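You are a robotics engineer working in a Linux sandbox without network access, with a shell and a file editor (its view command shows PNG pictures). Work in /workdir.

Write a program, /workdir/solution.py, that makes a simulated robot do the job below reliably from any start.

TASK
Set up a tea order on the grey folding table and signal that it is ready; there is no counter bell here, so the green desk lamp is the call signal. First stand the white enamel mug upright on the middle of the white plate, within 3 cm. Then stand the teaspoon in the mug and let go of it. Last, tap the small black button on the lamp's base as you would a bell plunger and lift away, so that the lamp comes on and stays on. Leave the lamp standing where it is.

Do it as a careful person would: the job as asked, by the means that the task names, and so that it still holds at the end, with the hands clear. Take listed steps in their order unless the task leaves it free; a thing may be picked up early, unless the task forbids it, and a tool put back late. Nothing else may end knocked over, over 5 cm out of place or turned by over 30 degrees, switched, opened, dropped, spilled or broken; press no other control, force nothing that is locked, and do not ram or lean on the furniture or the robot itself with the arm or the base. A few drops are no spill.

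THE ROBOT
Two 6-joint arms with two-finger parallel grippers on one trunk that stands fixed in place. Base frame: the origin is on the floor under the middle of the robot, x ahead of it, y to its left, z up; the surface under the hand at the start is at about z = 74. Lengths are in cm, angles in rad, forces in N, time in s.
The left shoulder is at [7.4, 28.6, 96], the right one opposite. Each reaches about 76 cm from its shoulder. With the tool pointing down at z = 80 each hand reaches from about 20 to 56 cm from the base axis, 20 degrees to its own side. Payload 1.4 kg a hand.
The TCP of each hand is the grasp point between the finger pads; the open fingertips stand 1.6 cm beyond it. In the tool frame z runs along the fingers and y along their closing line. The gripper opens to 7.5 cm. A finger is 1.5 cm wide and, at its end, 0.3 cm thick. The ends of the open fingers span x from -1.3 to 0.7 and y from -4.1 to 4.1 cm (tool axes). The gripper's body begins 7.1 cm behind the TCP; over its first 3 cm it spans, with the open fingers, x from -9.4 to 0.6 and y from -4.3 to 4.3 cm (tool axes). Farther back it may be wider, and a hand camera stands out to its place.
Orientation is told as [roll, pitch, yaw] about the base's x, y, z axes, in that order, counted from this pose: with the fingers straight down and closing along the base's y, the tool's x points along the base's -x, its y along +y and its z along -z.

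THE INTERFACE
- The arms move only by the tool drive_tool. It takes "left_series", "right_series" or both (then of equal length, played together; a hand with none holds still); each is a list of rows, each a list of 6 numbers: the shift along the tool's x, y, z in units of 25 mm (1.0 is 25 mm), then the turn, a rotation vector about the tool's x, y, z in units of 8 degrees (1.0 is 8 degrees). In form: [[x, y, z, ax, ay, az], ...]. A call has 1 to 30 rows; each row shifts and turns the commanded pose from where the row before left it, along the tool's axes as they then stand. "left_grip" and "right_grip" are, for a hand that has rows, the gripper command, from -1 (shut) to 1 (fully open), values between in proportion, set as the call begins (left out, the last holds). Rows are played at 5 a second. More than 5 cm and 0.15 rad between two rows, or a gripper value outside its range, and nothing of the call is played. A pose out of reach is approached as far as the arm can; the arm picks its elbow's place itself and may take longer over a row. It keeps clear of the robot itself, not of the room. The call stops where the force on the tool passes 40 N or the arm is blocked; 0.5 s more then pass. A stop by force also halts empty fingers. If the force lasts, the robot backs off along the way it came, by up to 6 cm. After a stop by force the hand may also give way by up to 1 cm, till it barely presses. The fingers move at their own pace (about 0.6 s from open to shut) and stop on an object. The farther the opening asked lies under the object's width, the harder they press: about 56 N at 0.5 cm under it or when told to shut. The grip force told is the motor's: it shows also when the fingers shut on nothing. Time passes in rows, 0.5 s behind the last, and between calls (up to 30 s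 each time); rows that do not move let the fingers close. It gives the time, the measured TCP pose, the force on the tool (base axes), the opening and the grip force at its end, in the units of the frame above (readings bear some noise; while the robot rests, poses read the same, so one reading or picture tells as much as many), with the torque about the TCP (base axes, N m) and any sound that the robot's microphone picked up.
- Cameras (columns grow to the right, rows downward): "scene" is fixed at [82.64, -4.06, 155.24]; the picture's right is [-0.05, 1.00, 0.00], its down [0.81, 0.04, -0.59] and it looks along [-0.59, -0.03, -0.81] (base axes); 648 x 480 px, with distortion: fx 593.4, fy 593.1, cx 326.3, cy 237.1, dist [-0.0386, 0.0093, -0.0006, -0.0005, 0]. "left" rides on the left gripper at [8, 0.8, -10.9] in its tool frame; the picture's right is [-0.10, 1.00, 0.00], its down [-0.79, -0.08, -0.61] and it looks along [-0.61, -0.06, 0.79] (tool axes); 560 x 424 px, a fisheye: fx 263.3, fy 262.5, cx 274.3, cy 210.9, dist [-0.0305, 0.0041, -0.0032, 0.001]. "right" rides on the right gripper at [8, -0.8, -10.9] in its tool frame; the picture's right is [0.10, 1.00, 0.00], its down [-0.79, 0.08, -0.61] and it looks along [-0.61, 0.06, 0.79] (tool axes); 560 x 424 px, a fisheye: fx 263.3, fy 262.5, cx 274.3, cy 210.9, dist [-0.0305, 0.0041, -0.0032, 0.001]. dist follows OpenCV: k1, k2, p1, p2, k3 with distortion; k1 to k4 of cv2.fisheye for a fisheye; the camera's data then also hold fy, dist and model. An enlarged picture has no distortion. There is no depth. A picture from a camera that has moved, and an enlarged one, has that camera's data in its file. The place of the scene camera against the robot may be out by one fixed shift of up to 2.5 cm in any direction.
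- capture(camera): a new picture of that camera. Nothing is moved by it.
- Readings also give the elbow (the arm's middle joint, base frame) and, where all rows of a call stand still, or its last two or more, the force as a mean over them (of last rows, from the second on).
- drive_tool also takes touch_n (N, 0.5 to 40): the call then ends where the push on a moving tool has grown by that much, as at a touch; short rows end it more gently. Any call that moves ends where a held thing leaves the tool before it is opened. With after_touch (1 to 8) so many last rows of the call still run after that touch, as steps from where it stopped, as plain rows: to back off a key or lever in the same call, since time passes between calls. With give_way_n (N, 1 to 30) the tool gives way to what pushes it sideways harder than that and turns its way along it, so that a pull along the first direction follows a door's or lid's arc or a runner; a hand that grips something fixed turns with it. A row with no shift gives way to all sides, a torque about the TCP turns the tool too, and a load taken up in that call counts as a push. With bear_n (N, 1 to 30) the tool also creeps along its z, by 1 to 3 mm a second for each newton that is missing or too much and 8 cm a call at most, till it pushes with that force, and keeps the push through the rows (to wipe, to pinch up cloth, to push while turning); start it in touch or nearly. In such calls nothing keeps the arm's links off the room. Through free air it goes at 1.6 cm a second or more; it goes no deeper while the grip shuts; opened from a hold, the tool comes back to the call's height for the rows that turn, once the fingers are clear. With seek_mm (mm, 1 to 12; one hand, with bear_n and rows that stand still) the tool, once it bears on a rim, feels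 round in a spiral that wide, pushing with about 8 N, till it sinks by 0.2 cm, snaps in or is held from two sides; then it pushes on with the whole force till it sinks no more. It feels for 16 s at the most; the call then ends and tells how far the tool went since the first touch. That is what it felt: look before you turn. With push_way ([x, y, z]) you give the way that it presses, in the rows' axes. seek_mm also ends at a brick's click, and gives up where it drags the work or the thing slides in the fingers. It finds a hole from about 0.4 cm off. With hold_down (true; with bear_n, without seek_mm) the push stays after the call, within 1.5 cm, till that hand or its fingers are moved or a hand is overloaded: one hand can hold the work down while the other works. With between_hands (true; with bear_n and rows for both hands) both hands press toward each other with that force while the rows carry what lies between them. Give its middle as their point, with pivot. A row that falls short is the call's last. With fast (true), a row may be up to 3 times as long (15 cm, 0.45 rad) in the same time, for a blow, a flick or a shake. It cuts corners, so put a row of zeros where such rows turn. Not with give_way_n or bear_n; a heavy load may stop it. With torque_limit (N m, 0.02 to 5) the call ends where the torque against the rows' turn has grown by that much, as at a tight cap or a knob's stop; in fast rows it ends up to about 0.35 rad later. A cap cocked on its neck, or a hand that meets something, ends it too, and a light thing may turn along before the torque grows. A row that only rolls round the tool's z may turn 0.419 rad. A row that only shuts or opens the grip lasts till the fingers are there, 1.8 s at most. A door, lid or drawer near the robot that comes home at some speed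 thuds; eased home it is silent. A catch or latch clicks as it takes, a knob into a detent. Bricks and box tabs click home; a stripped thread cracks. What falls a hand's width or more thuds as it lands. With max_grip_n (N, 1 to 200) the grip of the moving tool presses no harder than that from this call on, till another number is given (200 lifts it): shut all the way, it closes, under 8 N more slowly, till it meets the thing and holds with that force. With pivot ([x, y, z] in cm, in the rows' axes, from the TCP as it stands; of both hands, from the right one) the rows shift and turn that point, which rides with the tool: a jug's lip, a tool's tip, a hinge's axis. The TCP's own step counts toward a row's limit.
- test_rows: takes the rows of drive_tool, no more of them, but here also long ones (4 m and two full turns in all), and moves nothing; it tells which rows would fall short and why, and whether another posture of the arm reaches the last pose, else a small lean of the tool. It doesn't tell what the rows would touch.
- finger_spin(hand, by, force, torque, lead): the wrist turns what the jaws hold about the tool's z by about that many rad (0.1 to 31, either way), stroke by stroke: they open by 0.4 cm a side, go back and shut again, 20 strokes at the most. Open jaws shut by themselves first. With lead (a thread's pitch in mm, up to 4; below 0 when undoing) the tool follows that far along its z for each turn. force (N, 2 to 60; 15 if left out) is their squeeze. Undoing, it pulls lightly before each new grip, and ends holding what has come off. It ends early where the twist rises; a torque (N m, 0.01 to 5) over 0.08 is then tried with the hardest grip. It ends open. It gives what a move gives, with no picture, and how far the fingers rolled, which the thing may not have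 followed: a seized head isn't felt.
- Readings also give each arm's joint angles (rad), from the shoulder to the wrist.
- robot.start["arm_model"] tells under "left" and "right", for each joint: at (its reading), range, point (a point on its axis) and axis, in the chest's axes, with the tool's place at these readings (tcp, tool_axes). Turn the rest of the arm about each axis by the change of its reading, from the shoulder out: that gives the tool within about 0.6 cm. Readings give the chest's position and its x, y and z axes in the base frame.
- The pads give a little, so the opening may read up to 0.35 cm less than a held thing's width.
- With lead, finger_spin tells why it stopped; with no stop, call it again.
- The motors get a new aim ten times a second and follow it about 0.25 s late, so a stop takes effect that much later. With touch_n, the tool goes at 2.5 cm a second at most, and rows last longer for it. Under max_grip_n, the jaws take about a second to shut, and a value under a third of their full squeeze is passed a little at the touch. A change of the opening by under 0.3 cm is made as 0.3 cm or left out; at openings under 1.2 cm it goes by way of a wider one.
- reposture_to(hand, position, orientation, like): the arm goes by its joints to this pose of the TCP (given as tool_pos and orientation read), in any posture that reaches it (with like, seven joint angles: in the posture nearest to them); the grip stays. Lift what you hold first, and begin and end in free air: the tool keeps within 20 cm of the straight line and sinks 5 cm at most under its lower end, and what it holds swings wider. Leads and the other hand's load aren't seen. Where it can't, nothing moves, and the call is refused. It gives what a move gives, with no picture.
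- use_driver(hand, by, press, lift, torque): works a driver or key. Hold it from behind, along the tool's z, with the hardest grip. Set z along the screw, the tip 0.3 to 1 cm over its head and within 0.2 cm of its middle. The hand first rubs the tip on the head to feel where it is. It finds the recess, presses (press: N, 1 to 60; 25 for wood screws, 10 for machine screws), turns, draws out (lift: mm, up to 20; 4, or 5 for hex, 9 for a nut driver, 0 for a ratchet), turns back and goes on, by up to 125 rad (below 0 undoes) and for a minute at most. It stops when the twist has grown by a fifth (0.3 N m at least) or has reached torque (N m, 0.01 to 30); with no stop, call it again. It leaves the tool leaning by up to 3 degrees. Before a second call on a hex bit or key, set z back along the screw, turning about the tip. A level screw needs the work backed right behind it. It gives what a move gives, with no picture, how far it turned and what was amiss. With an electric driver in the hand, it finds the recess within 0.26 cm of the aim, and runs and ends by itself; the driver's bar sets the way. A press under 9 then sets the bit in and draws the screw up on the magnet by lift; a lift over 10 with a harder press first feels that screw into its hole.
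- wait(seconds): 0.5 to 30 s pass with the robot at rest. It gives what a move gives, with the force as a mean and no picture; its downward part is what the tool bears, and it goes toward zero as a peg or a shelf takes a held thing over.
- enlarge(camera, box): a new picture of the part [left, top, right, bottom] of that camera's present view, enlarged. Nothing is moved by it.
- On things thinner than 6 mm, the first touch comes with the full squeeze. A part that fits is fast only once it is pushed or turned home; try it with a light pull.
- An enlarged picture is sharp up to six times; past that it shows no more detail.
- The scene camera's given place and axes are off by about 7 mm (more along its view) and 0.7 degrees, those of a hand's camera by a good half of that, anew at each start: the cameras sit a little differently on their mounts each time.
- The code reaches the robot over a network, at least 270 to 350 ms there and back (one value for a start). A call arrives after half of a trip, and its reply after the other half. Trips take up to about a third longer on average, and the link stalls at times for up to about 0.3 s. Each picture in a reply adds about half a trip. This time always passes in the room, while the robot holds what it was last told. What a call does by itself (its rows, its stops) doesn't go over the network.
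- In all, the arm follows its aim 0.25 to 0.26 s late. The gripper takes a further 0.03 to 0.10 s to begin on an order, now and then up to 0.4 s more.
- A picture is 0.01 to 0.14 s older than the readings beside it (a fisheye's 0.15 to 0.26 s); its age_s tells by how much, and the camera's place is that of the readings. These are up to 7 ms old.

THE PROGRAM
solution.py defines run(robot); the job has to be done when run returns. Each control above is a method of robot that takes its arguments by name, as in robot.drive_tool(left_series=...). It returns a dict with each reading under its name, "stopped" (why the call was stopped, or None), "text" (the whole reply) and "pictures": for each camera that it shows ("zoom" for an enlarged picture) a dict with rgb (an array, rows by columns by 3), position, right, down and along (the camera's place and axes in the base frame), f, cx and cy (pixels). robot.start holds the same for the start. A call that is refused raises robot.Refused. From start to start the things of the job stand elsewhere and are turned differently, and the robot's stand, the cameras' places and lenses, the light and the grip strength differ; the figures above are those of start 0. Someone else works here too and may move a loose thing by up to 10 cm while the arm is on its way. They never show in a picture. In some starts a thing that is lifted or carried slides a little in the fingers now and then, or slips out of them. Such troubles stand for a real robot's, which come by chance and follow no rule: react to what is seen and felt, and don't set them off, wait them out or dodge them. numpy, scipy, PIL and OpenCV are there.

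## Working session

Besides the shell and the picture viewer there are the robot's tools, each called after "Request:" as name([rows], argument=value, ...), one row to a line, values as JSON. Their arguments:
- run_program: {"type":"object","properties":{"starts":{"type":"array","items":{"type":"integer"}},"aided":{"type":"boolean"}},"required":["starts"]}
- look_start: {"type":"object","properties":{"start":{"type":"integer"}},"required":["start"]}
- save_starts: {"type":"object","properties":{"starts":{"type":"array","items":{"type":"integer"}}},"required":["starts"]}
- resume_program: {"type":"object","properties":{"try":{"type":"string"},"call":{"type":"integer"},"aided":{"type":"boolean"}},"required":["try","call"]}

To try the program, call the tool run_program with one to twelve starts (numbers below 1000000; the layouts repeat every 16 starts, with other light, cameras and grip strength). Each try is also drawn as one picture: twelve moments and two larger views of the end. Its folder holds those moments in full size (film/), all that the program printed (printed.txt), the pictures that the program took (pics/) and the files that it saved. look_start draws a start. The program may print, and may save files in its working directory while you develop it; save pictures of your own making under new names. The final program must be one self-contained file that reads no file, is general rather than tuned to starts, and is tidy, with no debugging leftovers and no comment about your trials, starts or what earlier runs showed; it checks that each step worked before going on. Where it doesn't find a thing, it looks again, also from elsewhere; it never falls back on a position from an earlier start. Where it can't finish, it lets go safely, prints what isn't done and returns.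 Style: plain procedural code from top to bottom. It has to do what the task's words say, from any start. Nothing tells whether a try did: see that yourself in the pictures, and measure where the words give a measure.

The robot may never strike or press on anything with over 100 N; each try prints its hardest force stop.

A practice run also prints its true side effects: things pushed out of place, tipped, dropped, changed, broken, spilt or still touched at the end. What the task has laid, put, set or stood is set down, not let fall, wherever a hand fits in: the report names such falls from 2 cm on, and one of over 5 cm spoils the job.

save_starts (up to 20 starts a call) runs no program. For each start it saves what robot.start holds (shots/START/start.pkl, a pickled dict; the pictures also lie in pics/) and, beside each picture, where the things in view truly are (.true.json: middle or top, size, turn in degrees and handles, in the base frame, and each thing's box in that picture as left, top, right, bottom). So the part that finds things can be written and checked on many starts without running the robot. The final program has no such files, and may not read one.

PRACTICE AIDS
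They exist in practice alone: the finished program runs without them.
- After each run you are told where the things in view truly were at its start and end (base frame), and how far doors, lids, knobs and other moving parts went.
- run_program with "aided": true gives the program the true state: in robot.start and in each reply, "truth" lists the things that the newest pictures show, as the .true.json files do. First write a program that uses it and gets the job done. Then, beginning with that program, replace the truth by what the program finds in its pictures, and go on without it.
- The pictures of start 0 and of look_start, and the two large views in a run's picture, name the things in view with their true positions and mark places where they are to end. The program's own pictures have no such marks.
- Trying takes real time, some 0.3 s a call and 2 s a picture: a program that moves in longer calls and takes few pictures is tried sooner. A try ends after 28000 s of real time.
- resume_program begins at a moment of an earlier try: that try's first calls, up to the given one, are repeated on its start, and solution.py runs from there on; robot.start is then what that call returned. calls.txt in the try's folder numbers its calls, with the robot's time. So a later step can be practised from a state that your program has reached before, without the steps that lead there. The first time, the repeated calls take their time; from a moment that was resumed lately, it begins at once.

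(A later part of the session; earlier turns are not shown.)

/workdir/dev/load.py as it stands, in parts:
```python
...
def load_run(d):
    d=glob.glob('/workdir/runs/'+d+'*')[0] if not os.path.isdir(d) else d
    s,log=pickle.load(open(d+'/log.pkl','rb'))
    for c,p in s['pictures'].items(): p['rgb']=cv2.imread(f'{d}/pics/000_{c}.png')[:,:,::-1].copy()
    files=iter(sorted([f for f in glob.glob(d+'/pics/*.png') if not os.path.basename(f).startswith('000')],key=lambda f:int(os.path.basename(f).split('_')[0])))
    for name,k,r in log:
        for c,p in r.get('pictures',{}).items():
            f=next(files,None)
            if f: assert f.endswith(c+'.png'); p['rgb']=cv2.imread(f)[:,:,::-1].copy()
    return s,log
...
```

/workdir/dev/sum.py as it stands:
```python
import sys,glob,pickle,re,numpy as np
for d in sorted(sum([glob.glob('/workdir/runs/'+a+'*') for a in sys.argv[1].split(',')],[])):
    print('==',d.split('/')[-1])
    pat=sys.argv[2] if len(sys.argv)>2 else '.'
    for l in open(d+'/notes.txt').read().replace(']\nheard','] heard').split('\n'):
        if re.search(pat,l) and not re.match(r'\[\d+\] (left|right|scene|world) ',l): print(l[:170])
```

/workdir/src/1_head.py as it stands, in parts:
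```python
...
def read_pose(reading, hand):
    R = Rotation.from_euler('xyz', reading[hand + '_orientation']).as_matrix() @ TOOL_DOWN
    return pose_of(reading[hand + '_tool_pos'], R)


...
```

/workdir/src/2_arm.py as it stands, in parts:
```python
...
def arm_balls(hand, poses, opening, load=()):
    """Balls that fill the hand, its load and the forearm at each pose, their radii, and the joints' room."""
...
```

```bash
cd /workdir; python3 dev/sum.py 017_start36,017_start42,017_start43 | cut -c1-220; cat runs/017_start42/printed.txt | head -20
```

```text
== 017_start36
[25] empty mug shows 0.13
[25] mug stands [62.52, -21.59, 81.75] [34.88, -9.04, 75.9] 30.57
[31] own [-0.06, 0.01, 0.05, 0.01, 0.0] [0.78]
[33] STOP stopped in row 6 (right hand): the force on the tool changed by as much as was asked; the commanded pose now lies on the row's line, as far along as the tool go
[35] gripped [60.51, -18.09, 80.21, 30.0, 20.0, 0.0] [60.63, -18.12, 80.36, 30.25, 20.54, -0.21] 0.7 52.2
[39] hold [60.09, -20.7, 83.41, -0.0, 0.04] [0.24, 0.18, 0.34, 0.05, 0.04] [0.03, 0.76, 0.31] 0.67
[41] hold [54.72, -18.68, 84.89, 0.04, 0.08] [0.0, -0.05, -0.05, 0.0, 0.0] [0.74] 0.67
[43] hold [49.04, -16.87, 85.01, 0.04, 0.08] [-0.01, 0.02, 0.0, 0.0, 0.0] [0.72] 0.67
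[45] hold [43.06, -16.93, 85.1, 0.04, 0.08] [0.0, 0.03, -0.04, -0.01, -0.02] [0.67] 0.67
[47] hold [39.31, -12.69, 85.04, 0.02, 0.06] [-0.05, -0.01, -0.03, -0.0, -0.01] [0.68] 0.67
[51] hold [38.48, -11.84, 84.92, 0.02, 0.05] [0.02, -0.04, -0.08, -0.0, -0.01] [0.08, 0.69, 0.21] 0.67
[51] plate rim [-0.04, -0.0, -0.0, 0.02, 0.02] [0.31, 0.54, 0.67]
[55] hold [38.54, -11.97, 84.83, 0.02, 0.04] [-0.03, -0.01, 0.09, 0.0, 0.0] [0.04, 0.78, 0.25] 0.67
[55] plate rim [-0.01, -0.03, 0.01, 0.01, 0.01] [0.26, 0.51, 0.69]
[59] hold [38.47, -11.96, 84.91, 0.03, 0.04] [0.01, -0.0, -0.03, -0.0, -0.01] [0.06, 0.74, 0.18] 0.67
[59] plate rim [-0.02, -0.03, -0.01, 0.01, 0.01] [0.31, 0.53, 0.68]
[63] hold [38.48, -11.97, 84.87, 0.02, 0.04] [-0.02, -0.03, 0.06, 0.01, 0.01] [0.04, 0.71, 0.32] 0.67
[63] plate rim [-0.01, -0.03, 0.0, 0.01, 0.01] [0.29, 0.56, 0.68]
[67] hold [38.45, -12.02, 84.94, 0.03, 0.05] [-0.02, 0.01, 0.0, -0.0, -0.0] [0.04, 0.71, 0.28] 0.67
[67] plate rim [-0.01, -0.03, -0.01, 0.01, 0.01] [0.31, 0.53, 0.68]
[71] hold [38.45, -12.02, 84.99, 0.03, 0.05] [0.03, 0.02, -0.06, -0.0, -0.01] [0.08, 0.75, 0.24] 0.67
[71] plate rim [-0.01, -0.03, -0.01, 0.01, 0.0] [0.31, 0.51, 0.67]
[75] hold [38.47, -12.0, 84.94, 0.03, 0.04] [0.0, -0.01, 0.03, 0.0, 0.01] [0.07, 0.68, 0.26] 0.67
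[75] plate rim [-0.01, -0.03, -0.0, 0.01, 0.0] [0.29, 0.51, 0.69]
[79] hold [38.45, -12.0, 84.96, 0.03, 0.04] [0.01, 0.0, -0.0, 0.0, -0.0] [0.08, 0.72, 0.22] 0.67
[79] plate rim [-0.02, -0.03, -0.01, 0.01, 0.01] [0.33, 0.53, 0.65]
[83] hold [38.44, -12.0, 84.96, 0.03, 0.04] [-0.01, 0.01, -0.01, -0.0, -0.0] [0.1, 0.74, 0.17] 0.67
[83] plate rim [-0.03, -0.04, -0.05, 0.01, 0.01] [0.35, 0.53, 0.68]
[87] hold [38.42, -12.0, 84.96, 0.03, 0.04] [-0.01, -0.0, 0.02, 0.0, 0.0] [0.08, 0.76, 0.22] 0.67
[87] plate rim [-0.03, -0.04, -0.03, 0.01, 0.0] [0.35, 0.53, 0.67]
[91] hold [38.41, -12.03, 84.98, 0.03, 0.04] [0.01, 0.0, -0.01, -0.0, -0.0] [0.06, 0.74, 0.25] 0.67
[91] plate rim [-0.02, -0.04, -0.02, 0.01, 0.0] [0.31, 0.51, 0.69]
[95] hold [38.39, -12.02, 84.97, 0.03, 0.04] [-0.01, 0.0, -0.0, 0.0, 0.0] [0.1, 0.74, 0.25] 0.67
[95] plate rim [-0.03, -0.04, -0.03, 0.01, 0.01] [0.35, 0.51, 0.65]
[104] set down True [38.09, -11.83, 75.02] [34.81, -9.07, 75.9]
[111] empty mug shows 0.05
[111] mug stands [37.63, -11.45, 82.53] [34.8, -9.08, 75.9] 4.2
[117] own [-0.05, -0.02, 0.06, -0.02, -0.04] [0.81]
[122] gripped [35.03, -8.34, 80.85, 40.0, 10.0, 0.0] [35.19, -8.6, 80.75, 39.84, 10.05, -0.88] 0.74 52.3
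[126] hold [35.4, -10.34, 84.35, -0.04, -0.01] [0.3, 0.44, -0.32, 0.03, 0.07] [0.0, 0.72, 0.22] 0.73
[130] hold [35.01, -8.35, 85.23, -0.0, 0.05] [0.01, -0.01, -0.07, 0.0, 0.0] [0.03, 0.75, 0.32] 0.72
[137] set down True [34.79, -8.54, 74.68] [34.81, -9.1, 75.9]
[144] empty mug shows 0.18
[144] mug stands [34.83, -8.64, 82.59] [34.84, -9.06, 75.9] 0.27
[148] spoon [44.35, 21.08, 74.7, -108.84] [0.88, 0.09]
[150] near spoon [44.35, 20.68, 74.7, -109.68] [0.0, -0.4, 0.0, -0.84] [0.91]
[160] gripped True [45.67, 24.4, 75.36, 70.32, -25.0, 0.0] [45.5, 24.38, 75.49, 70.15, -25.51, 0.65] 0.72
[161] lifted 0.72
[168] spoon hold [0.0, 0.06, -0.25] 0.52 0.12 [0.18, 0.33] 0.72
[168] above [37.0, -7.19, 96.57, 20.0, 42.93, 0.0] [36.69, -7.74, 96.79, 19.81, 44.88, 0.13] 0.17
[172] spoon hold [0.0, 0.03, 0.25] 0.52 0.11 [0.16, 0.32] 0.72
[172] above [36.93, -7.46, 96.63, 20.0, 44.65, 0.0] [37.07, -7.5, 96.42, 20.03, 43.51, 0.1] 0.17
[175] down [36.93, -7.46, 86.13, 20.0, 44.65, 0.0] [37.06, -7.44, 86.22, 20.0, 44.98, -0.26] 0.15
[182] spoon shows 0.53
[189] collar [57.22, 18.63, 76.3] [57.2, 18.67, 76.22] 207 15.5
[196] STOP stopped in row 9 (left hand): the force on the tool changed by as much as was asked; the commanded pose now lies on the row's line, as far along as the tool go
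[196] tapped [0.27, -0.15, 0.07] [1.38, -0.39, 0.25, -0.13, 3.55, -0.06] s the tool got
[200] rise [0.27, 0.58, 0.59]
== 017_start42
[25] mug rim [0.06, -0.04, -0.14, 0.01, -0.03] [0.54, 0.64, 0.64]
[25] empty mug shows 0.17
[25] mug stands [56.74, -21.85, 81.75] [32.47, -12.45, 75.9] 26.22
[31] own [-0.08, 0.1, 0.15, 0.0, 0.0] [0.82]
[35] gripped [56.12, -17.82, 79.95, 10.0, 10.0, 0.0] [56.19, -17.78, 79.52, 10.04, 10.3, -0.13] 0.79 53.0
[39] hold [54.71, -21.32, 83.72, -0.01, 0.04] [0.83, 0.38, 0.09, 0.04, 0.04] [0.0, 0.68, 0.12] 0.79
[41] hold [49.92, -18.49, 85.03, 0.03, 0.08] [-0.06, 0.03, 0.0, -0.0, 0.0] [0.68] 0.79
[43] hold [44.38, -16.25, 85.05, 0.03, 0.08] [-0.02, -0.02, -0.03, 0.0, -0.0] [0.64] 0.79
[45] hold [38.74, -14.11, 85.12, 0.03, 0.07] [-0.04, 0.04, 0.01, -0.01, -0.01] [0.62] 0.79
[49] hold [35.44, -12.83, 84.96, 0.02, 0.06] [-0.01, 0.03, -0.08, -0.01, -0.02] [0.03, 0.67, 0.11] 0.79
[49] plate rim [-0.05, 0.06, 0.11, 0.01, 0.02] [0.31, 0.61, 0.69]
[53] hold [35.4, -12.82, 84.84, 0.01, 0.04] [0.0, -0.01, 0.01, -0.0, 0.0] [0.03, 0.71, 0.08] 0.79
[57] hold [35.39, -12.83, 84.85, 0.01, 0.04] [0.0, -0.01, 0.0, 0.0, -0.0] [0.0, 0.67, 0.12] 0.79
[61] hold [35.38, -12.84, 84.85, 0.01, 0.04] [-0.01, 0.0, -0.0, 0.0, -0.0] [0.01, 0.71, 0.12] 0.79
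[65] hold [35.38, -12.8, 84.92, 0.01, 0.04] [-0.04, 0.01, 0.01, 0.0, 0.0] [0.01, 0.69, 0.01] 0.77
[69] hold [35.33, -12.78, 84.92, 0.01, 0.04] [-0.02, 0.01, 0.01, 0.0, 0.0] [0.04, 0.67, 0.06] 0.77
[73] hold [35.31, -12.78, 84.95, 0.02, 0.04] [0.03, -0.01, -0.02, 0.0, -0.0] [0.01, 0.69, 0.01] 0.77
[77] hold [35.33, -12.8, 84.92, 0.02, 0.04] [-0.04, 0.02, 0.03, -0.0, 0.0] [0.01, 0.71, 0.03] 0.77
[81] hold [35.29, -12.77, 84.94, 0.01, 0.04] [0.04, -0.03, -0.04, -0.0, -0.0] [0.01, 0.71, 0.01] 0.77
[85] hold [35.33, -12.82, 84.91, 0.01, 0.04] [-0.0, -0.01, 0.01, 0.0, -0.0] [0.03, 0.69, 0.04] 0.77
[89] hold [35.32, -12.83, 84.93, 0.02, 0.04] [-0.02, 0.01, -0.02, 0.0, 0.0] [0.03, 0.71, 0.07] 0.77
[93] hold [35.29, -12.83, 84.91, 0.02, 0.04] [-0.02, 0.01, 0.02, -0.0, 0.0] [0.01, 0.67, 0.06] 0.77
[97] hold [35.26, -12.83, 84.93, 0.02, 0.04] [0.02, -0.02, -0.02, 0.0, -0.0] [0.01, 0.69, 0.1] 0.77
[104] set down True [35.11, -12.7, 74.71] [32.49, -12.36, 75.9]
[111] empty mug shows 0.21
[111] mug stands [34.38, -13.45, 82.78] [32.48, -12.35, 75.9] 2.39
[117] mug rim [1.04, 0.57, -0.38, 0.02, -0.02] [0.08, 0.83, 0.21]
[117] own [-0.08, -0.04, 0.11, 0.02, -0.01] [0.85]
[121] gripped [32.84, -9.82, 80.6, 40.0, 10.0, 0.0] [32.87, -9.84, 80.49, 40.08, 9.89, -0.19] 0.77 52.9
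[125] hold [33.27, -12.73, 84.7, 0.01, 0.0] [0.5, 0.64, 0.02, -0.02, 0.06] [0.03, 0.69, 0.08] 0.75
[129] hold [32.37, -12.7, 85.04, -0.02, 0.07] [0.0, -0.05, -0.08, 0.0, 0.0] [0.01, 0.72, 0.07] 0.75
[136] set down True [32.19, -12.83, 74.64] [32.47, -12.37, 75.9]
[143] empty mug shows 0.25
[143] mug stands [32.27, -12.83, 82.65] [32.47, -12.33, 75.9] 0.84
[147] spoon [40.77, 16.56, 74.7, 266.5] [0.9, 0.46]
[149] near spoon [40.89, 16.56, 74.7, 266.57] [0.12, -0.0, 0.0, 0.07] [0.9]
[158] gripped True [41.13, 20.5, 75.36, 86.57, -25.0, 0.0] [40.88, 20.47, 75.38, 86.38, -25.11, 0.66] 0.7
[159] lifted 0.7
[166] mug rim [-0.12, 0.11, 0.06, 0.0, 0.01] [0.42, 0.68, 0.15]
[166] spoon hold [0.5, 0.03, 0.0] 0.48 0.19 [0.16, 0.34] 0.7
[166] above [34.99, -11.93, 96.84, 10.0, 41.61, 0.0] [35.01, -11.95, 95.71, 10.16, 39.9, 1.03] 0.22
[170] spoon hold [-1.5, -0.03, -0.25] 0.47 0.11 [0.16, 0.31] 0.7
[170] above [34.19, -12.04, 95.55, 10.0, 39.89, 0.0] [34.88, -11.88, 96.92, 9.85, 41.13, 0.19] 0.28
[174] mug rim [-0.02, -0.04, 0.04, 0.0, 0.0] [0.47, 0.69, 0.15]
[174] spoon hold [0.5, 0.12, -0.25] 0.49 0.19 [0.15, 0.32] 0.7
[174] above [34.6, -12.0, 95.71, 10.0, 41.76, 0.0] [34.43, -12.07, 95.52, 9.91, 40.96, 0.24] 0.53
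[178] down [34.6, -12.0, 85.21, 10.0, 41.76, 0.0] [34.71, -12.16, 85.53, 10.13, 42.37, -0.67] 0.37
[185] spoon shows 0.85
[192] collar [53.18, 12.35, 76.3] [53.16, 12.4, 76.22] 208 15.07
[200] tapped [0.35, -0.19, 0.12] [-0.15, 0.02, 0.86, -0.04, -0.64, 0.06] ] heard: click
[204] rise [0.77, 0.79, 0.79]
== 017_start43
[25] empty mug shows 0.12
[25] mug stands [59.5, -15.17, 81.75] [40.07, -5.99, 75.9] 21.75
[31] mug rim [2.14, -5.46, 0.05, -0.01, -0.01] [0.01, 0.81, 0.47]
[31] own [-0.1, 0.02, 0.07, -0.0, -0.0] [0.81]
[37] empty mug shows 0.09
[37] mug stands [61.68, -21.0, 81.75] [40.02, -6.06, 75.9] 26.66
[43] own [-0.17, 0.12, 0.14, 0.0, 0.01] [0.75]
[45] STOP stopped in row 5 (right hand): the force on the tool changed by as much as was asked; the commanded pose now lies on the row's line, as far along as the tool go
[46] STOP stopped in row 2 (right hand): the force on the tool changed by as much as was asked; the commanded pose now lies on the row's line, as far along as the tool go
[47] gripped [60.29, -17.17, 80.21, 20.0, 20.0, 0.0] [59.85, -17.48, 80.96, 19.94, 19.31, -0.09] 0.7 49.6
[51] hold [60.01, -19.86, 82.41, -0.01, 0.02] [-0.04, -0.12, -0.18, 0.08, 0.04] [0.01, 0.79, 0.32] 0.64
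[53] hold [55.04, -16.64, 85.04, 0.05, 0.09] [-0.01, -0.05, -0.02, 0.01, -0.0] [0.71] 0.64
[55] hold [50.68, -13.25, 85.38, 0.02, 0.1] [0.01, 0.05, -0.03, 0.01, -0.0] [0.61] 0.64
[57] hold [45.71, -9.47, 84.91, -0.01, 0.1] [0.09, 0.01, 0.0, -0.0, 0.01] [0.65] 0.64
[61] hold [40.37, -5.55, 85.25, -0.05, 0.09] [-0.01, -0.05, -0.02, 0.01, -0.02] [0.36, 0.64, 0.28] 0.64
[68] set down True [39.45, -5.74, 74.65] [39.98, -6.05, 75.9]
[75] empty mug shows 0.16
[75] mug stands [39.56, -5.85, 82.43] [39.99, -6.04, 75.9] 0.23
[79] spoon [41.4, 16.11, 74.7, -4.34] [0.65, 0.6]
[81] near spoon [41.41, 16.23, 74.7, -5.18] [0.01, 0.12, 0.0, -0.84] [0.7]
[84] gripped True [37.48, 16.57, 75.36, 174.82, -25.0, 0.0] [37.74, 16.93, 77.31, 175.08, -25.68, -1.31] 0.0
[91] spoon shows 0.12
[93] spoon shows 0.12
[95] spoon shows 0.13
[99] spoon [41.23, 16.08, 74.7, 353.66] [0.72, 0.42]
[101] near spoon [41.04, 15.98, 74.7, 352.82] [-0.19, -0.1, 0.0, -0.84] [0.71]
[110] gripped True [37.31, 16.44, 75.45, -7.18, 25.0, 0.0] [37.41, 16.39, 75.5, -7.09, 25.33, -0.2] 0.7
[111] lifted 0.7
[118] spoon hold [0.0, 0.03, -0.5] 0.53 0.27 [0.1, 0.21] 0.7
[118] above [38.9, -7.06, 96.54, 60.0, -42.96, 0.0] [38.91, -7.07, 96.39, 60.13, -44.55, 0.21] 0.17
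[122] spoon hold [0.0, 0.0, 0.0] 0.52 0.25 [0.1, 0.21] 0.7
[122] above [38.89, -7.05, 96.56, 60.0, -42.96, 0.0] [38.87, -7.18, 96.59, 60.05, -44.44, 0.29] 0.17
[126] spoon hold [0.0, 0.0, 0.0] 0.58 0.26 [0.09, 0.22] 0.7
[126] above [38.9, -7.07, 96.53, 60.0, -42.96, 0.0] [38.93, -7.24, 96.53, 59.98, -44.22, 0.0] 0.17
[130] spoon hold [0.5, 0.0, 0.0] 0.57 0.32 [0.09, 0.22] 0.7
[130] above [38.81, -7.19, 97.04, 60.0, -42.96, 0.0] [38.88, -7.09, 96.15, 60.04, -43.12, 0.3] 0.17
[132] down [38.81, -7.19, 86.54, 60.0, -42.96, 0.0] [38.87, -7.09, 96.11, 60.04, -43.12, 0.3] 9.57
Trying the mug again: the mug could not be brought over the plate
Done: mug on the plate
Done: teaspoon in the mug
Done: lamp on
```

```bash
cd /workdir; cat > dev/t20.py <<'E'
from load import *
import sys
s,log=load_run(sys.argv[1])
for k in map(int,sys.argv[2:]):
    n,kk,r=log[k-1]
    print(k,n,{a:(np.round(np.sum(b,0),2).tolist(),len(b)) if 'series' in a else b for a,b in kk.items()})
    t=r['text']
    print('   ',t[:900].replace('\n',' | '))
E
python3 dev/t20.py 017_start36 52 56; python3 dev/t20.py 017_start42 50 54;  python3 dev/t20.py 017_start43 82 83 131 132 133; cat runs/017_start43/printed.txt; ls runs/017_start42
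```

```text
52 drive_tool {'right_series': ([0.07, 1.92, -0.16, -0.01, -0.02, 0.0], 5)}
    t: 86.8 | left_tool_pos: [39.77, -1.1, 106.22] | left_orientation: [0.009, -0.531, -1.1] | left_contact_force: [0.4, 0.1, 0.2] | left_wrist_torque: [0.0, 0.0, 0.0] | left_opening: 0.0 | left_finger_force: 40.1 | left_joint angles: [0.709, 0.515, 0.0, 0.876, 1.251, 1.386, -0.34] | left_elbow: [17.39, 20.19, 119.0] | right_tool_pos: [36.82, -9.73, 84.03] | right_orientation: [-0.043, -0.339, 0.725] | right_contact_force: [2.4, 0.9, -3.0] | right_wrist_torque: [0.07, 0.04, 0.07] | right_opening: 0.67 | right_finger_force: 52.8 | right_joint angles: [0.597, 0.353, 0.0, 1.981, 0.466, 1.571, -0.12] | right_elbow: [15.2, -23.7, 120.8] | right hand out of reach, approached as far as the arm can: row 2 (row 2: the arm would meet the other arm; short by 1.6 cm and 0.0 rad) | right joints allow a turn about the tool's z of: [2.269, 0.0] | chest position: [0.01, 0.0, 96.0] | chest axes: [[1.0, 0.0, 0.0], [0.0, 1.0, 0.0], [0.0, 0.0, 1.0]]
56 drive_tool {'right_series': ([0.07, 1.92, -0.12, -0.01, -0.02, 0.0], 5)}
    t: 90.4 | left_tool_pos: [39.77, -1.11, 106.22] | left_orientation: [0.009, -0.531, -1.1] | left_contact_force: [-0.8, -0.7, 0.7] | left_wrist_torque: [0.0, 0.01, -0.01] | left_opening: 0.0 | left_finger_force: 39.9 | left_joint angles: [0.709, 0.515, 0.0, 0.876, 1.251, 1.386, -0.34] | left_elbow: [17.39, 20.19, 119.0] | right_tool_pos: [36.79, -9.69, 84.04] | right_orientation: [-0.043, -0.339, 0.725] | right_contact_force: [1.3, 0.3, -3.4] | right_wrist_torque: [0.08, 0.03, 0.05] | right_opening: 0.67 | right_finger_force: 51.7 | right_joint angles: [0.597, 0.353, 0.0, 1.981, 0.466, 1.573, -0.119] | right_elbow: [15.2, -23.7, 120.8] | right hand out of reach, approached as far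 as the arm can: row 2 (row 2: the arm would meet the other arm; short by 1.5 cm and 0.0 rad) | right joints allow a turn about the tool's z of: [2.269, 0.0] | chest position: [0.01, 0.0, 96.0] | chest axes: [[1.0, 0.0, 0.0], [0.0, 1.0, 0.0], [0.0, 0.0,
50 drive_tool {'right_series': ([0.92, 0.61, -0.19, -0.03, -0.0, 0.0], 4)}
    t: 85.5 | left_tool_pos: [40.08, 0.53, 105.39] | left_orientation: [0.026, -0.461, -1.295] | left_contact_force: [-1.3, 0.5, -0.2] | left_wrist_torque: [0.01, 0.01, 0.04] | left_opening: 0.0 | left_finger_force: 37.3 | left_joint angles: [0.677, 0.576, 0.0, 0.787, 1.381, 1.333, -0.564] | left_elbow: [18.8, 19.71, 118.1] | right_tool_pos: [34.65, -8.63, 82.98] | right_orientation: [-0.007, -0.189, 0.188] | right_contact_force: [3.3, 1.1, -2.9] | right_wrist_torque: [0.09, 0.08, 0.03] | right_opening: 0.79 | right_finger_force: 52.8 | right_joint angles: [0.63, 0.456, 0.0, 1.862, 0.656, 1.658, 0.435] | right_elbow: [17.0, -22.0, 119.69] | right hand out of reach, approached as far as the arm can: row 2 (row 2: the arm would meet the other arm; short by 1.4 cm and 0.0 rad) | right joints allow a turn about the tool's z of: [1.571, 0.0] | chest position: [0.01, -0.01, 96.0] | chest axes: [[1.0, 0.0, 0.0], [0.0, 1.0, 0.0], [0.0, 0.
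54 drive_tool {'right_series': ([0.91, 0.62, -0.2, -0.03, -0.0, 0.0], 4)}
    t: 89.0 | left_tool_pos: [40.08, 0.52, 105.38] | left_orientation: [0.026, -0.459, -1.295] | left_contact_force: [-1.2, 0.8, -0.8] | left_wrist_torque: [0.04, 0.02, 0.01] | left_opening: 0.0 | left_finger_force: 36.7 | left_joint angles: [0.677, 0.576, 0.0, 0.787, 1.381, 1.333, -0.564] | left_elbow: [18.8, 19.71, 118.1] | right_tool_pos: [34.64, -8.63, 82.99] | right_orientation: [-0.007, -0.189, 0.188] | right_contact_force: [1.4, 0.6, -2.4] | right_wrist_torque: [0.01, 0.03, 0.02] | right_opening: 0.79 | right_finger_force: 53.7 | right_joint angles: [0.63, 0.456, 0.0, 1.862, 0.656, 1.658, 0.435] | right_elbow: [17.0, -22.0, 119.69] | right hand out of reach, approached as far as the arm can: row 2 (row 2: the arm would meet the other arm; short by 1.4 cm and 0.0 rad) | right joints allow a turn about the tool's z of: [1.571, 0.0] | chest position: [0.01, -0.01, 96.0] | chest axes: [[1.0, 0.0, 0.0], [0.0, 1.0, 0.0], [0.0, 0.
82 drive_tool {'right_series': ([-0.03, -0.14, 0.3, 0.16, 0.1, 0.04], 2)}
    t: 140.8 | left_tool_pos: [28.65, 39.94, 98.18] | left_orientation: [0.024, -0.199, -0.026] | left_contact_force: [-1.2, -1.9, 0.2] | left_wrist_torque: [0.0, -0.02, 0.03] | left_opening: 0.0 | left_finger_force: 33.5 | left_joint angles: [-0.382, -0.12, 0.0, 1.915, 1.154, 1.515, -0.401] | left_elbow: [4.89, 29.61, 122.21] | right_tool_pos: [38.2, 15.65, 77.41] | right_orientation: [-0.009, 0.417, 3.002] | right_contact_force: [1.5, 4.6, -0.7] | right_wrist_torque: [-0.01, 0.07, -0.04] | right_opening: 3.0 | right_finger_force: 0.1 | right_joint angles: [1.141, 1.199, 0.0, 0.911, 0.897, 1.967, -1.89] | right_elbow: [17.11, -5.8, 105.6] | right joints allow a turn about the tool's z of: [0.698, 0.0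] | chest position: [-0.01, -0.01, 96.0] | chest axes: [[1.0, 0.0, 0.0], [0.0, 1.0, 0.0], [0.0, 0.0, 1.0]]
83 drive_tool {'right_series': ([-0.19, 0.02, 0.48, -0.02, 0.03, 0.05], 3), 'touch_n': 15}
    t: 142.4 | left_tool_pos: [28.65, 39.94, 98.18] | left_orientation: [0.024, -0.199, -0.026] | left_contact_force: [-0.7, -0.9, 0.4] | left_wrist_torque: [0.01, 0.02, 0.04] | left_opening: 0.0 | left_finger_force: 33.4 | left_joint angles: [-0.382, -0.119, 0.0, 1.915, 1.154, 1.515, -0.401] | left_elbow: [4.89, 29.61, 122.21] | right_tool_pos: [38.5, 16.06, 77.47] | right_orientation: [-0.033, 0.433, 2.99] | right_contact_force: [0.8, -0.2, 1.1] | right_wrist_torque: [-0.02, 0.05, 0.03] | right_opening: 3.0 | right_finger_force: 0.1 | right_joint angles: [1.141, 1.201, 0.0, 0.913, 0.867, 1.976, -1.887] | right_elbow: [17.11, -5.8, 105.6] | right joints allow a turn about the tool's z of: [0.698, -0.175] | chest position: [-0.01, -0.01, 96.0] | chest axes: [[1.0, 0.0, 0.0], [0.0, 1.0, 0.0], [0.0, 0.0, 1.0]]
131 drive_tool {'left_series': ([-0.13, 0.01, 0.21, 0.02, -0.02, 0.03], 2)}
    t: 218.2 | left_tool_pos: [38.43, -7.91, 96.39] | left_orientation: [-0.032, 0.754, 1.0] | left_contact_force: [3.3, -0.4, -0.1] | left_wrist_torque: [-0.08, 0.02, 0.0] | left_opening: 0.7 | left_finger_force: 49.8 | left_joint angles: [0.565, 0.845, 0.0, 0.991, 1.265, 0.817, 1.595] | left_elbow: [24.31, 18.28, 113.51] | left hand out of reach, approached as far as the arm can: row 1 (row 1: the arm would meet the other arm; short by 0.7 cm and 0.0 rad) | right_tool_pos: [29.08, -3.12, 101.84] | right_orientation: [0.023, -0.756, -0.321] | right_contact_force: [0.0, -2.2, -1.8] | right_wrist_torque: [0.02, 0.04, 0.04] | right_opening: 0.0 | right_finger_force: 38.7 | right_joint angles: [1.091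, 0.166, 0.0, 1.559, 1.239, 2.311, 1.333] | right_elbow: [8.9, -24.31, 122.01] | left joints allow a turn about the tool's z of: [0.0, -0.349] | chest position: [-0.01, -0.01, 96.0] | chest axes: [[1.0, 0.0, 0.0], [0.0, 1.0, 0.0], [0.0, 0
132 drive_tool {'left_series': ([-2.59, 0.09, 2.84, 0.04, -0.02, 0.03], 11), 'touch_n': 12}
    t: 219.3 | left_tool_pos: [38.43, -7.91, 96.36] | left_orientation: [-0.034, 0.754, 1.0] | left_contact_force: [4.3, -2.2, 0.5] | left_wrist_torque: [-0.08, 0.04, -0.04] | left_opening: 0.7 | left_finger_force: 50.4 | left_joint angles: [0.567, 0.845, 0.0, 0.993, 1.264, 0.817, 1.595] | left_elbow: [24.31, 18.28, 113.51] | left hand out of reach, approached as far as the arm can: row 1 (row 1: the arm would meet the other arm; short by 0.8 cm and 0.0 rad) | right_tool_pos: [29.08, -3.11, 101.84] | right_orientation: [0.023, -0.756, -0.321] | right_contact_force: [-0.8, -4.0, -1.3] | right_wrist_torque: [0.05, 0.02, 0.04] | right_opening: 0.0 | right_finger_force: 38.5 | right_joint angles: [1.091, 0.166, 0.0, 1.559, 1.239, 2.311, 1.333] | right_elbow: [8.9, -24.31, 122.01] | left joints allow a turn about the tool's z of: [0.0, -0.349] | chest position: [-0.01, -0.01, 96.0] | chest axes: [[1.0, 0.0, 0.0], [0.0, 1.0, 0.0], [0.0,
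133 drive_tool {'left_series': ([0.29, -0.01, -0.24, 0.02, -0.02, 0.03], 2)}
    t: 220.6 | left_tool_pos: [38.23, -7.91, 96.68] | left_orientation: [-0.016, 0.754, 1.011] | left_contact_force: [0.1, 0.4, -2.7] | left_wrist_torque: [-0.06, 0.0, -0.07] | left_opening: 0.7 | left_finger_force: 50.2 | left_joint angles: [0.569, 0.845, 0.0, 0.981, 1.286, 0.817, 1.597] | left_elbow: [24.31, 18.28, 113.51] | right_tool_pos: [29.08, -3.11, 101.85] | right_orientation: [0.023, -0.756, -0.321] | right_contact_force: [-0.8, -3.1, -1.2] | right_wrist_torque: [0.03, 0.03, 0.06] | right_opening: 0.0 | right_finger_force: 38.6 | right_joint angles: [1.091, 0.166, 0.0, 1.559, 1.239, 2.311, 1.333] | right_elbow: [8.9, -24.31, 122.01] | left joints allow a turn about the tool's z of: [0.0, -0.349] | chest position: [-0.01, -0.01, 96.0] | chest axes: [[1.0, 0.0, 0.0], [0.0, 1.0, 0.0], [0.0, 0.0, 1.0]]
Trying the mug again: the mug is no longer where it was
Done: mug on the plate
Trying the teaspoon again: the teaspoon did not come along: the fingers are empty
Trying the teaspoon again: the teaspoon did not go into the mug
Not done: teaspoon in the mug, lamp on (the left hand has no clear way)
The left hand stays where it is: the left hand has no clear way
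calls.txt
film
film.png
log.pkl
notes.txt
pics
printed.txt
solution.py
```

```bash
cd /workdir; cat > dev/t21.py <<'E'
from load import *
import sys
s,log=load_run(sys.argv[1]); a,b=int(sys.argv[2]),int(sys.argv[3]); h=sys.argv[4]
for k in range(a,b+1):
    n,kk,r=log[k-1]
    o=''
    if 'truth' in r:
        for t in (r['truth'] if isinstance(r['truth'],list) else r['truth'].values()):
            if isinstance(t,dict) and (len(sys.argv)>5 and sys.argv[5] in str(t.get('name'))): o=str({x:y for x,y in t.items() if x in('centre','turn','size','tilt','top','turn_deg')})
    if n=='drive_tool':
        hh='left' if 'left_series' in kk else 'right'
        print(k,r['t'],hh,len(kk[hh+'_series']),np.round(np.sum(kk[hh+'_series'],0)[:3]*2.5,2),kk.get(hh+'_grip'),r[h+'_tool_pos'],r[h+'_contact_force'],r[h+'_opening'],'STOP' if r['stopped'] else '',r['text'].split('heard')[1:] ,o)
    else: print(k,n,kk,o)
E
python3 dev/t21.py 017_start42 97 144 right mug
```

```text
97 capture {'camera': 'scene'} {'centre': [36.5, -14.3, 81.0], 'size': [11.8, 8.6, 8.0], 'tilt': 3}
98 127.5 right 3 [0.27 0.02 1.49] None [34.81, -8.38, 82.29] [0.6, -0.4, 0.0] 0.77  [] {'centre': [36.8, -14.1, 80.2], 'size': [11.8, 8.6, 8.0], 'tilt': 3}
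99 128.9 right 2 [ 0.38 -0.14  0.64] None [34.56, -8.61, 81.46] [-0.3, 0.2, 0.1] 0.77  [] {'centre': [36.5, -14.3, 79.4], 'size': [11.8, 8.6, 8.0], 'tilt': 3}
100 130.0 right 1 [0.01 0.05 0.31] None [34.53, -8.55, 81.1] [-1.8, -1.1, -0.1] 0.77  [] {'centre': [36.5, -14.3, 79.1], 'size': [11.8, 8.6, 8.0], 'tilt': 3}
101 131.1 right 1 [-0.02 -0.01  0.31] None [34.68, -8.52, 80.92] [-1.0, -0.3, 0.9] 0.77  [] {'centre': [36.6, -14.2, 78.9], 'size': [11.8, 8.6, 8.0], 'tilt': 3}
102 132.3 right 1 [ 0.13 -0.01  0.28] None [34.7, -8.51, 80.78] [3.8, 3.1, 1.3] 0.77  [] {'centre': [36.6, -14.2, 78.8], 'size': [11.8, 8.6, 8.0], 'tilt': 3}
103 133.3 right 1 [ 0.15 -0.02  0.28] None [34.64, -8.49, 80.72] [2.1, 1.9, 3.7] 0.77  [] {'centre': [36.6, -14.2, 78.7], 'size': [11.8, 8.6, 8.0], 'tilt': 3}
104 134.5 right 1 [-0.05 -0.   -0.3 ] None [34.69, -8.53, 80.75] [2.1, 3.0, 1.3] 0.77  [] {'centre': [36.6, -14.2, 78.7], 'size': [11.8, 8.6, 8.0], 'tilt': 3}
105 136.8 right 4 [0. 0. 0.] -0.039999999999999925 [34.66, -8.5, 80.76] [0.6, -0.6, -0.3] 3.59  [] {'centre': [36.5, -14.2, 78.6], 'size': [11.8, 8.6, 8.0], 'tilt': 0}
106 138.3 right 6 [-0.22 -0.06 -6.04] None [33.79, -9.04, 82.54] [-0.2, -0.8, -3.2] 3.59  [] {'centre': [36.5, -14.2, 78.6], 'size': [11.8, 8.6, 8.0], 'tilt': 0}
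107 capture {'camera': 'scene'} {'centre': [36.5, -14.2, 78.6], 'size': [11.8, 8.6, 8.0], 'tilt': 0}
108 139.9 right 7 [ -0.72  -4.55 -12.  ] -1.0 [34.1, -8.94, 83.16] [1.5, 1.0, -0.6] 0.55  [] {'centre': [35.5, -14.7, 78.8], 'size': [11.8, 8.6, 8.0], 'tilt': 6}
109 capture {'camera': 'right'} {'centre': [35.5, -14.7, 78.8], 'size': [11.8, 8.6, 8.0], 'tilt': 6}
110 143.6 right 11 [  1.1   -5.84 -12.11] -1.0 [33.25, -16.31, 94.14] [-0.8, 0.1, -3.8] 0.53  [] {'centre': [37.9, -17.7, 89.5], 'size': [11.8, 8.6, 8.0], 'tilt': 15}
111 capture {'camera': 'right'} {'centre': [37.9, -17.7, 89.5], 'size': [11.8, 8.6, 8.0], 'tilt': 15}
112 147.0 left 6 [ 6.06 -9.46 -3.1 ] -1.0 [33.27, -16.31, 94.17] [-0.7, 0.7, -3.1] 0.53  [] {'centre': [37.9, -17.7, 89.5], 'size': [11.8, 8.6, 8.0], 'tilt': 15}
113 capture {'camera': 'left'} {'centre': [37.9, -17.7, 89.5], 'size': [11.8, 8.6, 8.0], 'tilt': 15}
114 149.7 right 6 [-1.95  4.76  7.64] -0.039999999999999925 [32.27, -10.24, 88.18] [-3.1, -2.2, -1.3] 3.63  [': thud'] {'centre': [37.4, -13.9, 78.6], 'size': [11.8, 8.6, 8.0], 'tilt': 0}
115 capture {'camera': 'left'} {'centre': [37.4, -13.9, 78.6], 'size': [11.8, 8.6, 8.0], 'tilt': 0}
116 capture {'camera': 'right'} {'centre': [37.4, -13.9, 78.6], 'size': [11.8, 8.6, 8.0], 'tilt': 0}
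117 capture {'camera': 'scene'} {'centre': [37.4, -13.9, 78.6], 'size': [11.8, 8.6, 8.0], 'tilt': 0}
118 153.0 right 3 [-0.37  0.06  2.92] None [32.98, -9.65, 85.47] [-2.5, -2.2, -0.1] 3.63  [] {'centre': [37.4, -13.9, 78.6], 'size': [11.8, 8.6, 8.0], 'tilt': 0}
119 156.0 right 6 [0.04 0.14 4.6 ] None [34.11, -8.67, 81.35] [0.1, -0.8, 1.3] 3.63  [] {'centre': [37.4, -13.9, 78.6], 'size': [11.8, 8.6, 8.0], 'tilt': 0}
120 157.4 right 2 [0.62 0.01 0.25] None [33.81, -8.97, 80.9] [0.8, 0.2, 1.5] 3.63  [] {'centre': [37.4, -13.9, 78.6], 'size': [11.8, 8.6, 8.0], 'tilt': 0}
121 159.3 right 4 [0. 0. 0.] -1.0 [33.72, -9.05, 80.86] [-0.8, -0.9, 2.2] 0.77  [] {'centre': [38.1, -13.1, 78.8], 'size': [11.8, 8.6, 8.0], 'tilt': 3}
122 161.5 right 7 [ 0.6   1.53 -3.36] None [31.58, -8.83, 83.22] [2.5, 1.5, -1.8] 0.75  [] {'centre': [35.8, -12.8, 80.7], 'size': [11.8, 8.6, 8.0], 'tilt': 5}
123 capture {'camera': 'left'} {'centre': [35.8, -12.8, 80.7], 'size': [11.8, 8.6, 8.0], 'tilt': 5}
124 capture {'camera': 'right'} {'centre': [35.8, -12.8, 80.7], 'size': [11.8, 8.6, 8.0], 'tilt': 5}
125 capture {'camera': 'scene'} {'centre': [35.8, -12.8, 80.7], 'size': [11.8, 8.6, 8.0], 'tilt': 5}
126 164.7 right 3 [ 1.2   0.35 -0.48] None [30.19, -9.46, 83.52] [3.7, 2.3, -3.0] 0.75  [] {'centre': [34.4, -13.4, 81.0], 'size': [11.8, 8.6, 8.0], 'tilt': 5}
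127 capture {'camera': 'left'} {'centre': [34.4, -13.5, 81.0], 'size': [11.8, 8.6, 8.0], 'tilt': 5}
128 capture {'camera': 'right'} {'centre': [34.4, -13.5, 81.0], 'size': [11.8, 8.6, 8.0], 'tilt': 5}
129 capture {'camera': 'scene'} {'centre': [34.4, -13.5, 81.0], 'size': [11.8, 8.6, 8.0], 'tilt': 5}
130 168.9 right 3 [ 0.04 -0.01  1.51] None [30.55, -9.16, 82.62] [0.3, -0.2, -0.2] 0.75  [] {'centre': [34.8, -13.1, 80.2], 'size': [11.8, 8.6, 8.0], 'tilt': 4}
131 170.3 right 2 [ 0.34 -0.02  0.53] None [30.36, -9.35, 81.95] [1.0, -1.1, 0.4] 0.75  [] {'centre': [34.6, -13.3, 79.6], 'size': [11.8, 8.6, 8.0], 'tilt': 5}
132 171.4 right 1 [ 0.01 -0.    0.3 ] None [30.38, -9.32, 81.76] [0.0, -1.1, 0.3] 0.75  [] {'centre': [34.6, -13.3, 79.4], 'size': [11.8, 8.6, 8.0], 'tilt': 5}
133 172.5 right 1 [ 0.04 -0.01  0.3 ] None [30.41, -9.3, 81.42] [1.0, 0.2, -0.4] 0.75  [] {'centre': [34.7, -13.3, 79.0], 'size': [11.8, 8.6, 8.0], 'tilt': 5}
134 173.7 right 1 [ 0.07 -0.01  0.3 ] None [30.44, -9.24, 81.21] [-0.1, -0.3, 1.7] 0.75  [] {'centre': [34.7, -13.3, 78.8], 'size': [11.8, 8.6, 8.0], 'tilt': 5}
135 174.8 right 1 [ 0.13 -0.03  0.29] None [30.53, -9.35, 81.13] [0.1, 0.1, 4.4] 0.75  [] {'centre': [34.7, -13.3, 78.8], 'size': [11.8, 8.6, 8.0], 'tilt': 5}
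136 175.9 right 1 [-0.05 -0.01 -0.3 ] None [30.53, -9.33, 81.16] [1.2, 1.3, 1.9] 0.75  [] {'centre': [34.7, -13.3, 78.8], 'size': [11.8, 8.6, 8.0], 'tilt': 5}
137 177.8 right 4 [0. 0. 0.] -0.039999999999999925 [30.53, -9.34, 81.13] [-0.1, 1.8, 0.9] 3.65  [] {'centre': [34.4, -13.4, 78.6], 'size': [11.8, 8.6, 8.0], 'tilt': 0}
138 179.8 right 6 [-0.17 -0.15 -6.04] None [29.51, -10.24, 86.41] [0.2, -0.5, -2.9] 3.65  [] {'centre': [34.4, -13.4, 78.6], 'size': [11.8, 8.6, 8.0], 'tilt': 0}
139 capture {'camera': 'scene'} {'centre': [34.4, -13.4, 78.6], 'size': [11.8, 8.6, 8.0], 'tilt': 0}
140 182.4 right 5 [-1.94 -3.31 -7.98] -1.0 [31.44, -12.51, 94.66] [-0.6, 0.8, -1.2] 0.0  [] {'centre': [34.4, -13.4, 78.6], 'size': [11.8, 8.6, 8.0], 'tilt': 0}
141 capture {'camera': 'right'} {'centre': [34.4, -13.4, 78.6], 'size': [11.8, 8.6, 8.0], 'tilt': 0}
142 185.9 right 10 [-0.07 -1.48 -0.19] -1.0 [32.59, -13.8, 95.17] [0.3, -0.3, -1.0] 0.0  [] {'centre': [34.4, -13.4, 78.6], 'size': [11.8, 8.6, 8.0], 'tilt': 0}
143 capture {'camera': 'right'} {'centre': [34.4, -13.4, 78.6], 'size': [11.8, 8.6, 8.0], 'tilt': 0}
144 193.2 right 14 [ 20.7  -22.74  -6.38] None [28.85, -46.47, 98.47] [-1.0, 1.6, -0.9] 0.0  [] {'centre': [34.4, -13.4, 78.6], 'size': [11.8, 8.6, 8.0], 'tilt': 0}
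```

View /workdir/runs/017_start42/film.png

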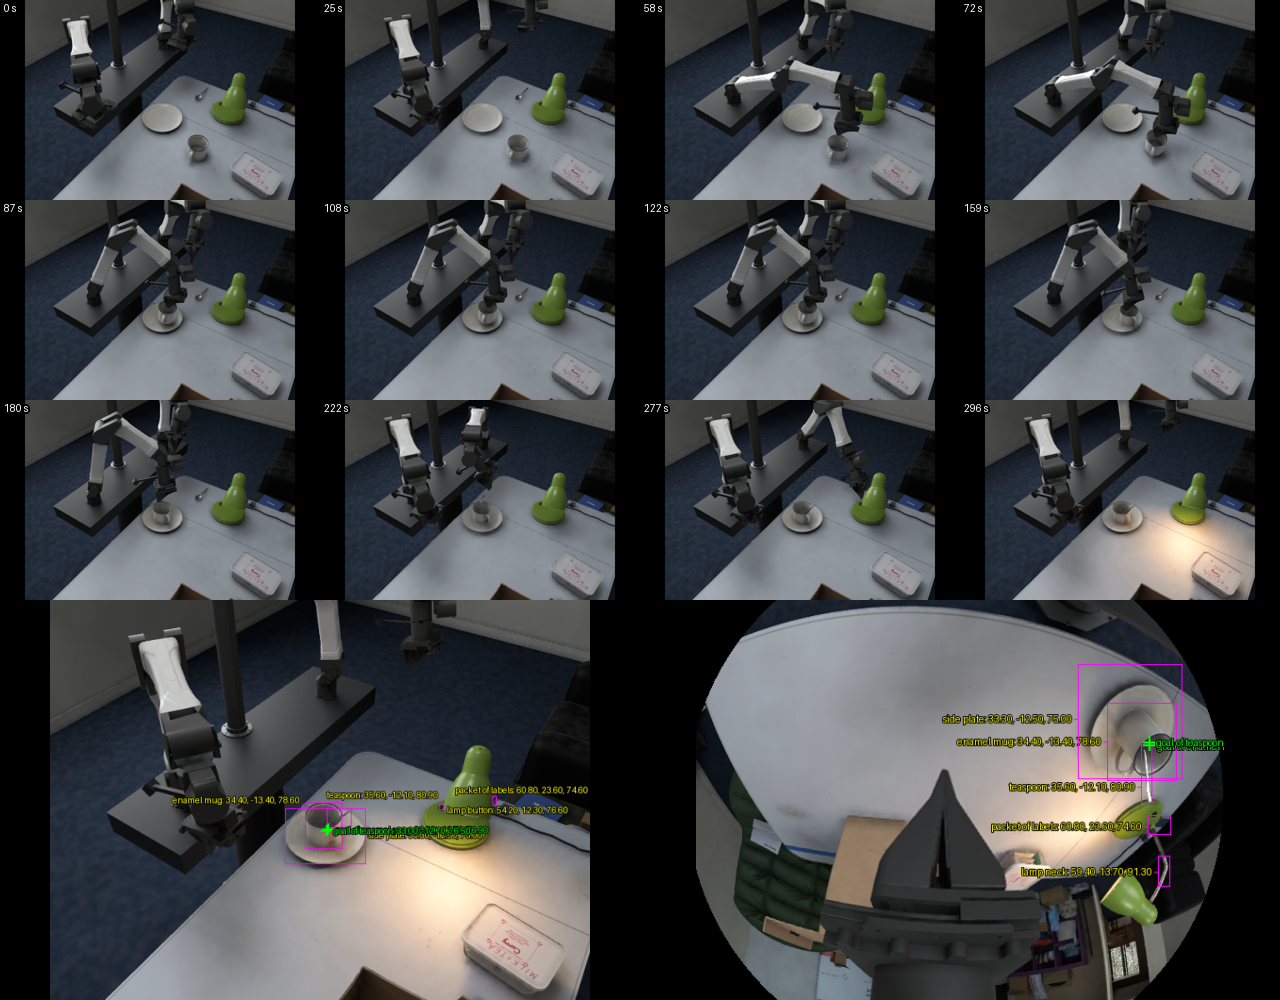

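```bash
cd /workdir; cat > dev/t22.py <<'E'
from load import *
import re
def balls(r,h):
    p=read_pose(r,h); X,rad,_=arm_balls(h,p[None],r[h+'_opening']); return X[0],rad
hit=[];ok=[]
kinds={}
for d in sorted(glob.glob('/workdir/runs/*')):
    if not os.path.exists(d+'/log.pkl'): continue
    s,log=pickle.load(open(d+'/log.pkl','rb'))
    for k,(n,kk,r) in enumerate(log):
        if n!='drive_tool': continue
        A,ra=balls(r,'left');B,rb=balls(r,'right')
        D=cdist(A,B)-ra[:,None]-rb; i,j=np.unravel_index(D.argmin(),D.shape)
        m=re.search(r'out of reach[^\n]*',r['text'])
        if m:
            key=re.sub(r'[\d.]+','#',m.group(0)); kinds.setdefault(key,[]).append(d[-11:]+':%d'%(k+1))
        (hit if m and 'other arm' in m.group(0) else ok).append((round(D.min(),1),i,j,d[-11:],k+1))
print(len(A),[k for k in r if k not in('pictures','text')])
for k,v in kinds.items(): print(k,len(v),v[:3])
seen=set()
for h in hit:
    if (h[3],h[1],h[2]) not in seen: print(h); seen.add((h[3],h[1],h[2]))
seen=set()
for h in sorted(ok)[:200]:
    if (h[3],h[1],h[2]) not in seen and len(seen)<14: print('ok',h); seen.add((h[3],h[1],h[2]))
E
python3 dev/t22.py | sed 's/np.int64//g; s/np.float64//g'
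```

```text
Traceback (most recent call last):
  File "/workdir/dev/t22.py", line 9, in <module>
    s,log=pickle.load(open(d+'/log.pkl','rb'))
    ^^^^^
ValueError: too many values to unpack (expected 2)
```

```bash
cd /workdir; sed -i "s|    s,log=pickle.load(open(d+'/log.pkl','rb'))|    L=pickle.load(open(d+'/log.pkl','rb'))\n    if len(L)!=2: continue\n    s,log=L|" dev/t22.py; python3 dev/t22.py | sed 's/np.int64//g; s/np.float64//g'
```

```text
Traceback (most recent call last):
  File "/workdir/dev/t22.py", line 12, in <module>
    for k,(n,kk,r) in enumerate(log):
          ^^^^^^^^
ValueError: not enough values to unpack (expected 3, got 2)
```

```bash
cd /workdir; sed -i "s|    if len(L)!=2: continue|    if len(L)!=2 or not L[1] or len(L[1][0])!=3: continue|" dev/t22.py; python3 dev/t22.py | sed 's/np.int64//g; s/np.float64//g'
```

```text
43 ['stopped', 't', 'left_tool_pos', 'left_orientation', 'left_contact_force', 'left_wrist_torque', 'left_opening', 'left_finger_force', 'left_joint angles', 'left_elbow', 'right_tool_pos', 'right_orientation', 'right_contact_force', 'right_wrist_torque', 'right_opening', 'right_finger_force', 'right_joint angles', 'right_elbow', "right joints allow a turn about the tool's z of", 'chest position', 'chest axes', 'truth']
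out of reach, approached as far as the arm can: row # (row #: joint # at its end (# is at the shoulder); short by # cm and # rad) 24 ['/008_start3:16', '/009_start0:16', '009_start12:16']
out of reach, approached as far as the arm can: row # (row #: the arm would meet the other arm; short by # cm and # rad) 29 ['017_start36:48', '017_start36:52', '017_start36:56']
out of reach, approached as far as the arm can: row # (row #: the arm would meet the robot's body; short by # cm and # rad) 1 ['017_start44:93']
((2.2), (0), (42), '017_start36', 48)
((2.2), (0), (42), '017_start42', 46)
((6.0), (34), (19), '017_start43', 131)
ok ((2.1), (0), (42), '017_start43', 58)
ok ((2.3), (0), (42), '017_start36', 96)
ok ((2.5), (0), (42), '017_start42', 98)
ok ((2.6), (18), (38), '/015_start3', 153)
ok ((2.7), (0), (42), '/016_start8', 44)
ok ((2.9), (42), (1), '017_start42', 180)
ok ((3.1), (20), (40), '/009_start0', 60)
ok ((3.3), (4), (42), '017_start47', 58)
ok ((3.5), (0), (42), '017_start47', 48)
ok ((3.5), (18), (40), '017_start36', 139)
ok ((4.0), (20), (18), '017_start34', 76)
ok ((4.1), (42), (19), '017_start42', 171)
ok ((4.2), (19), (42), '017_start36', 141)
ok ((4.3), (1), (42), '017_start36', 127)
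```

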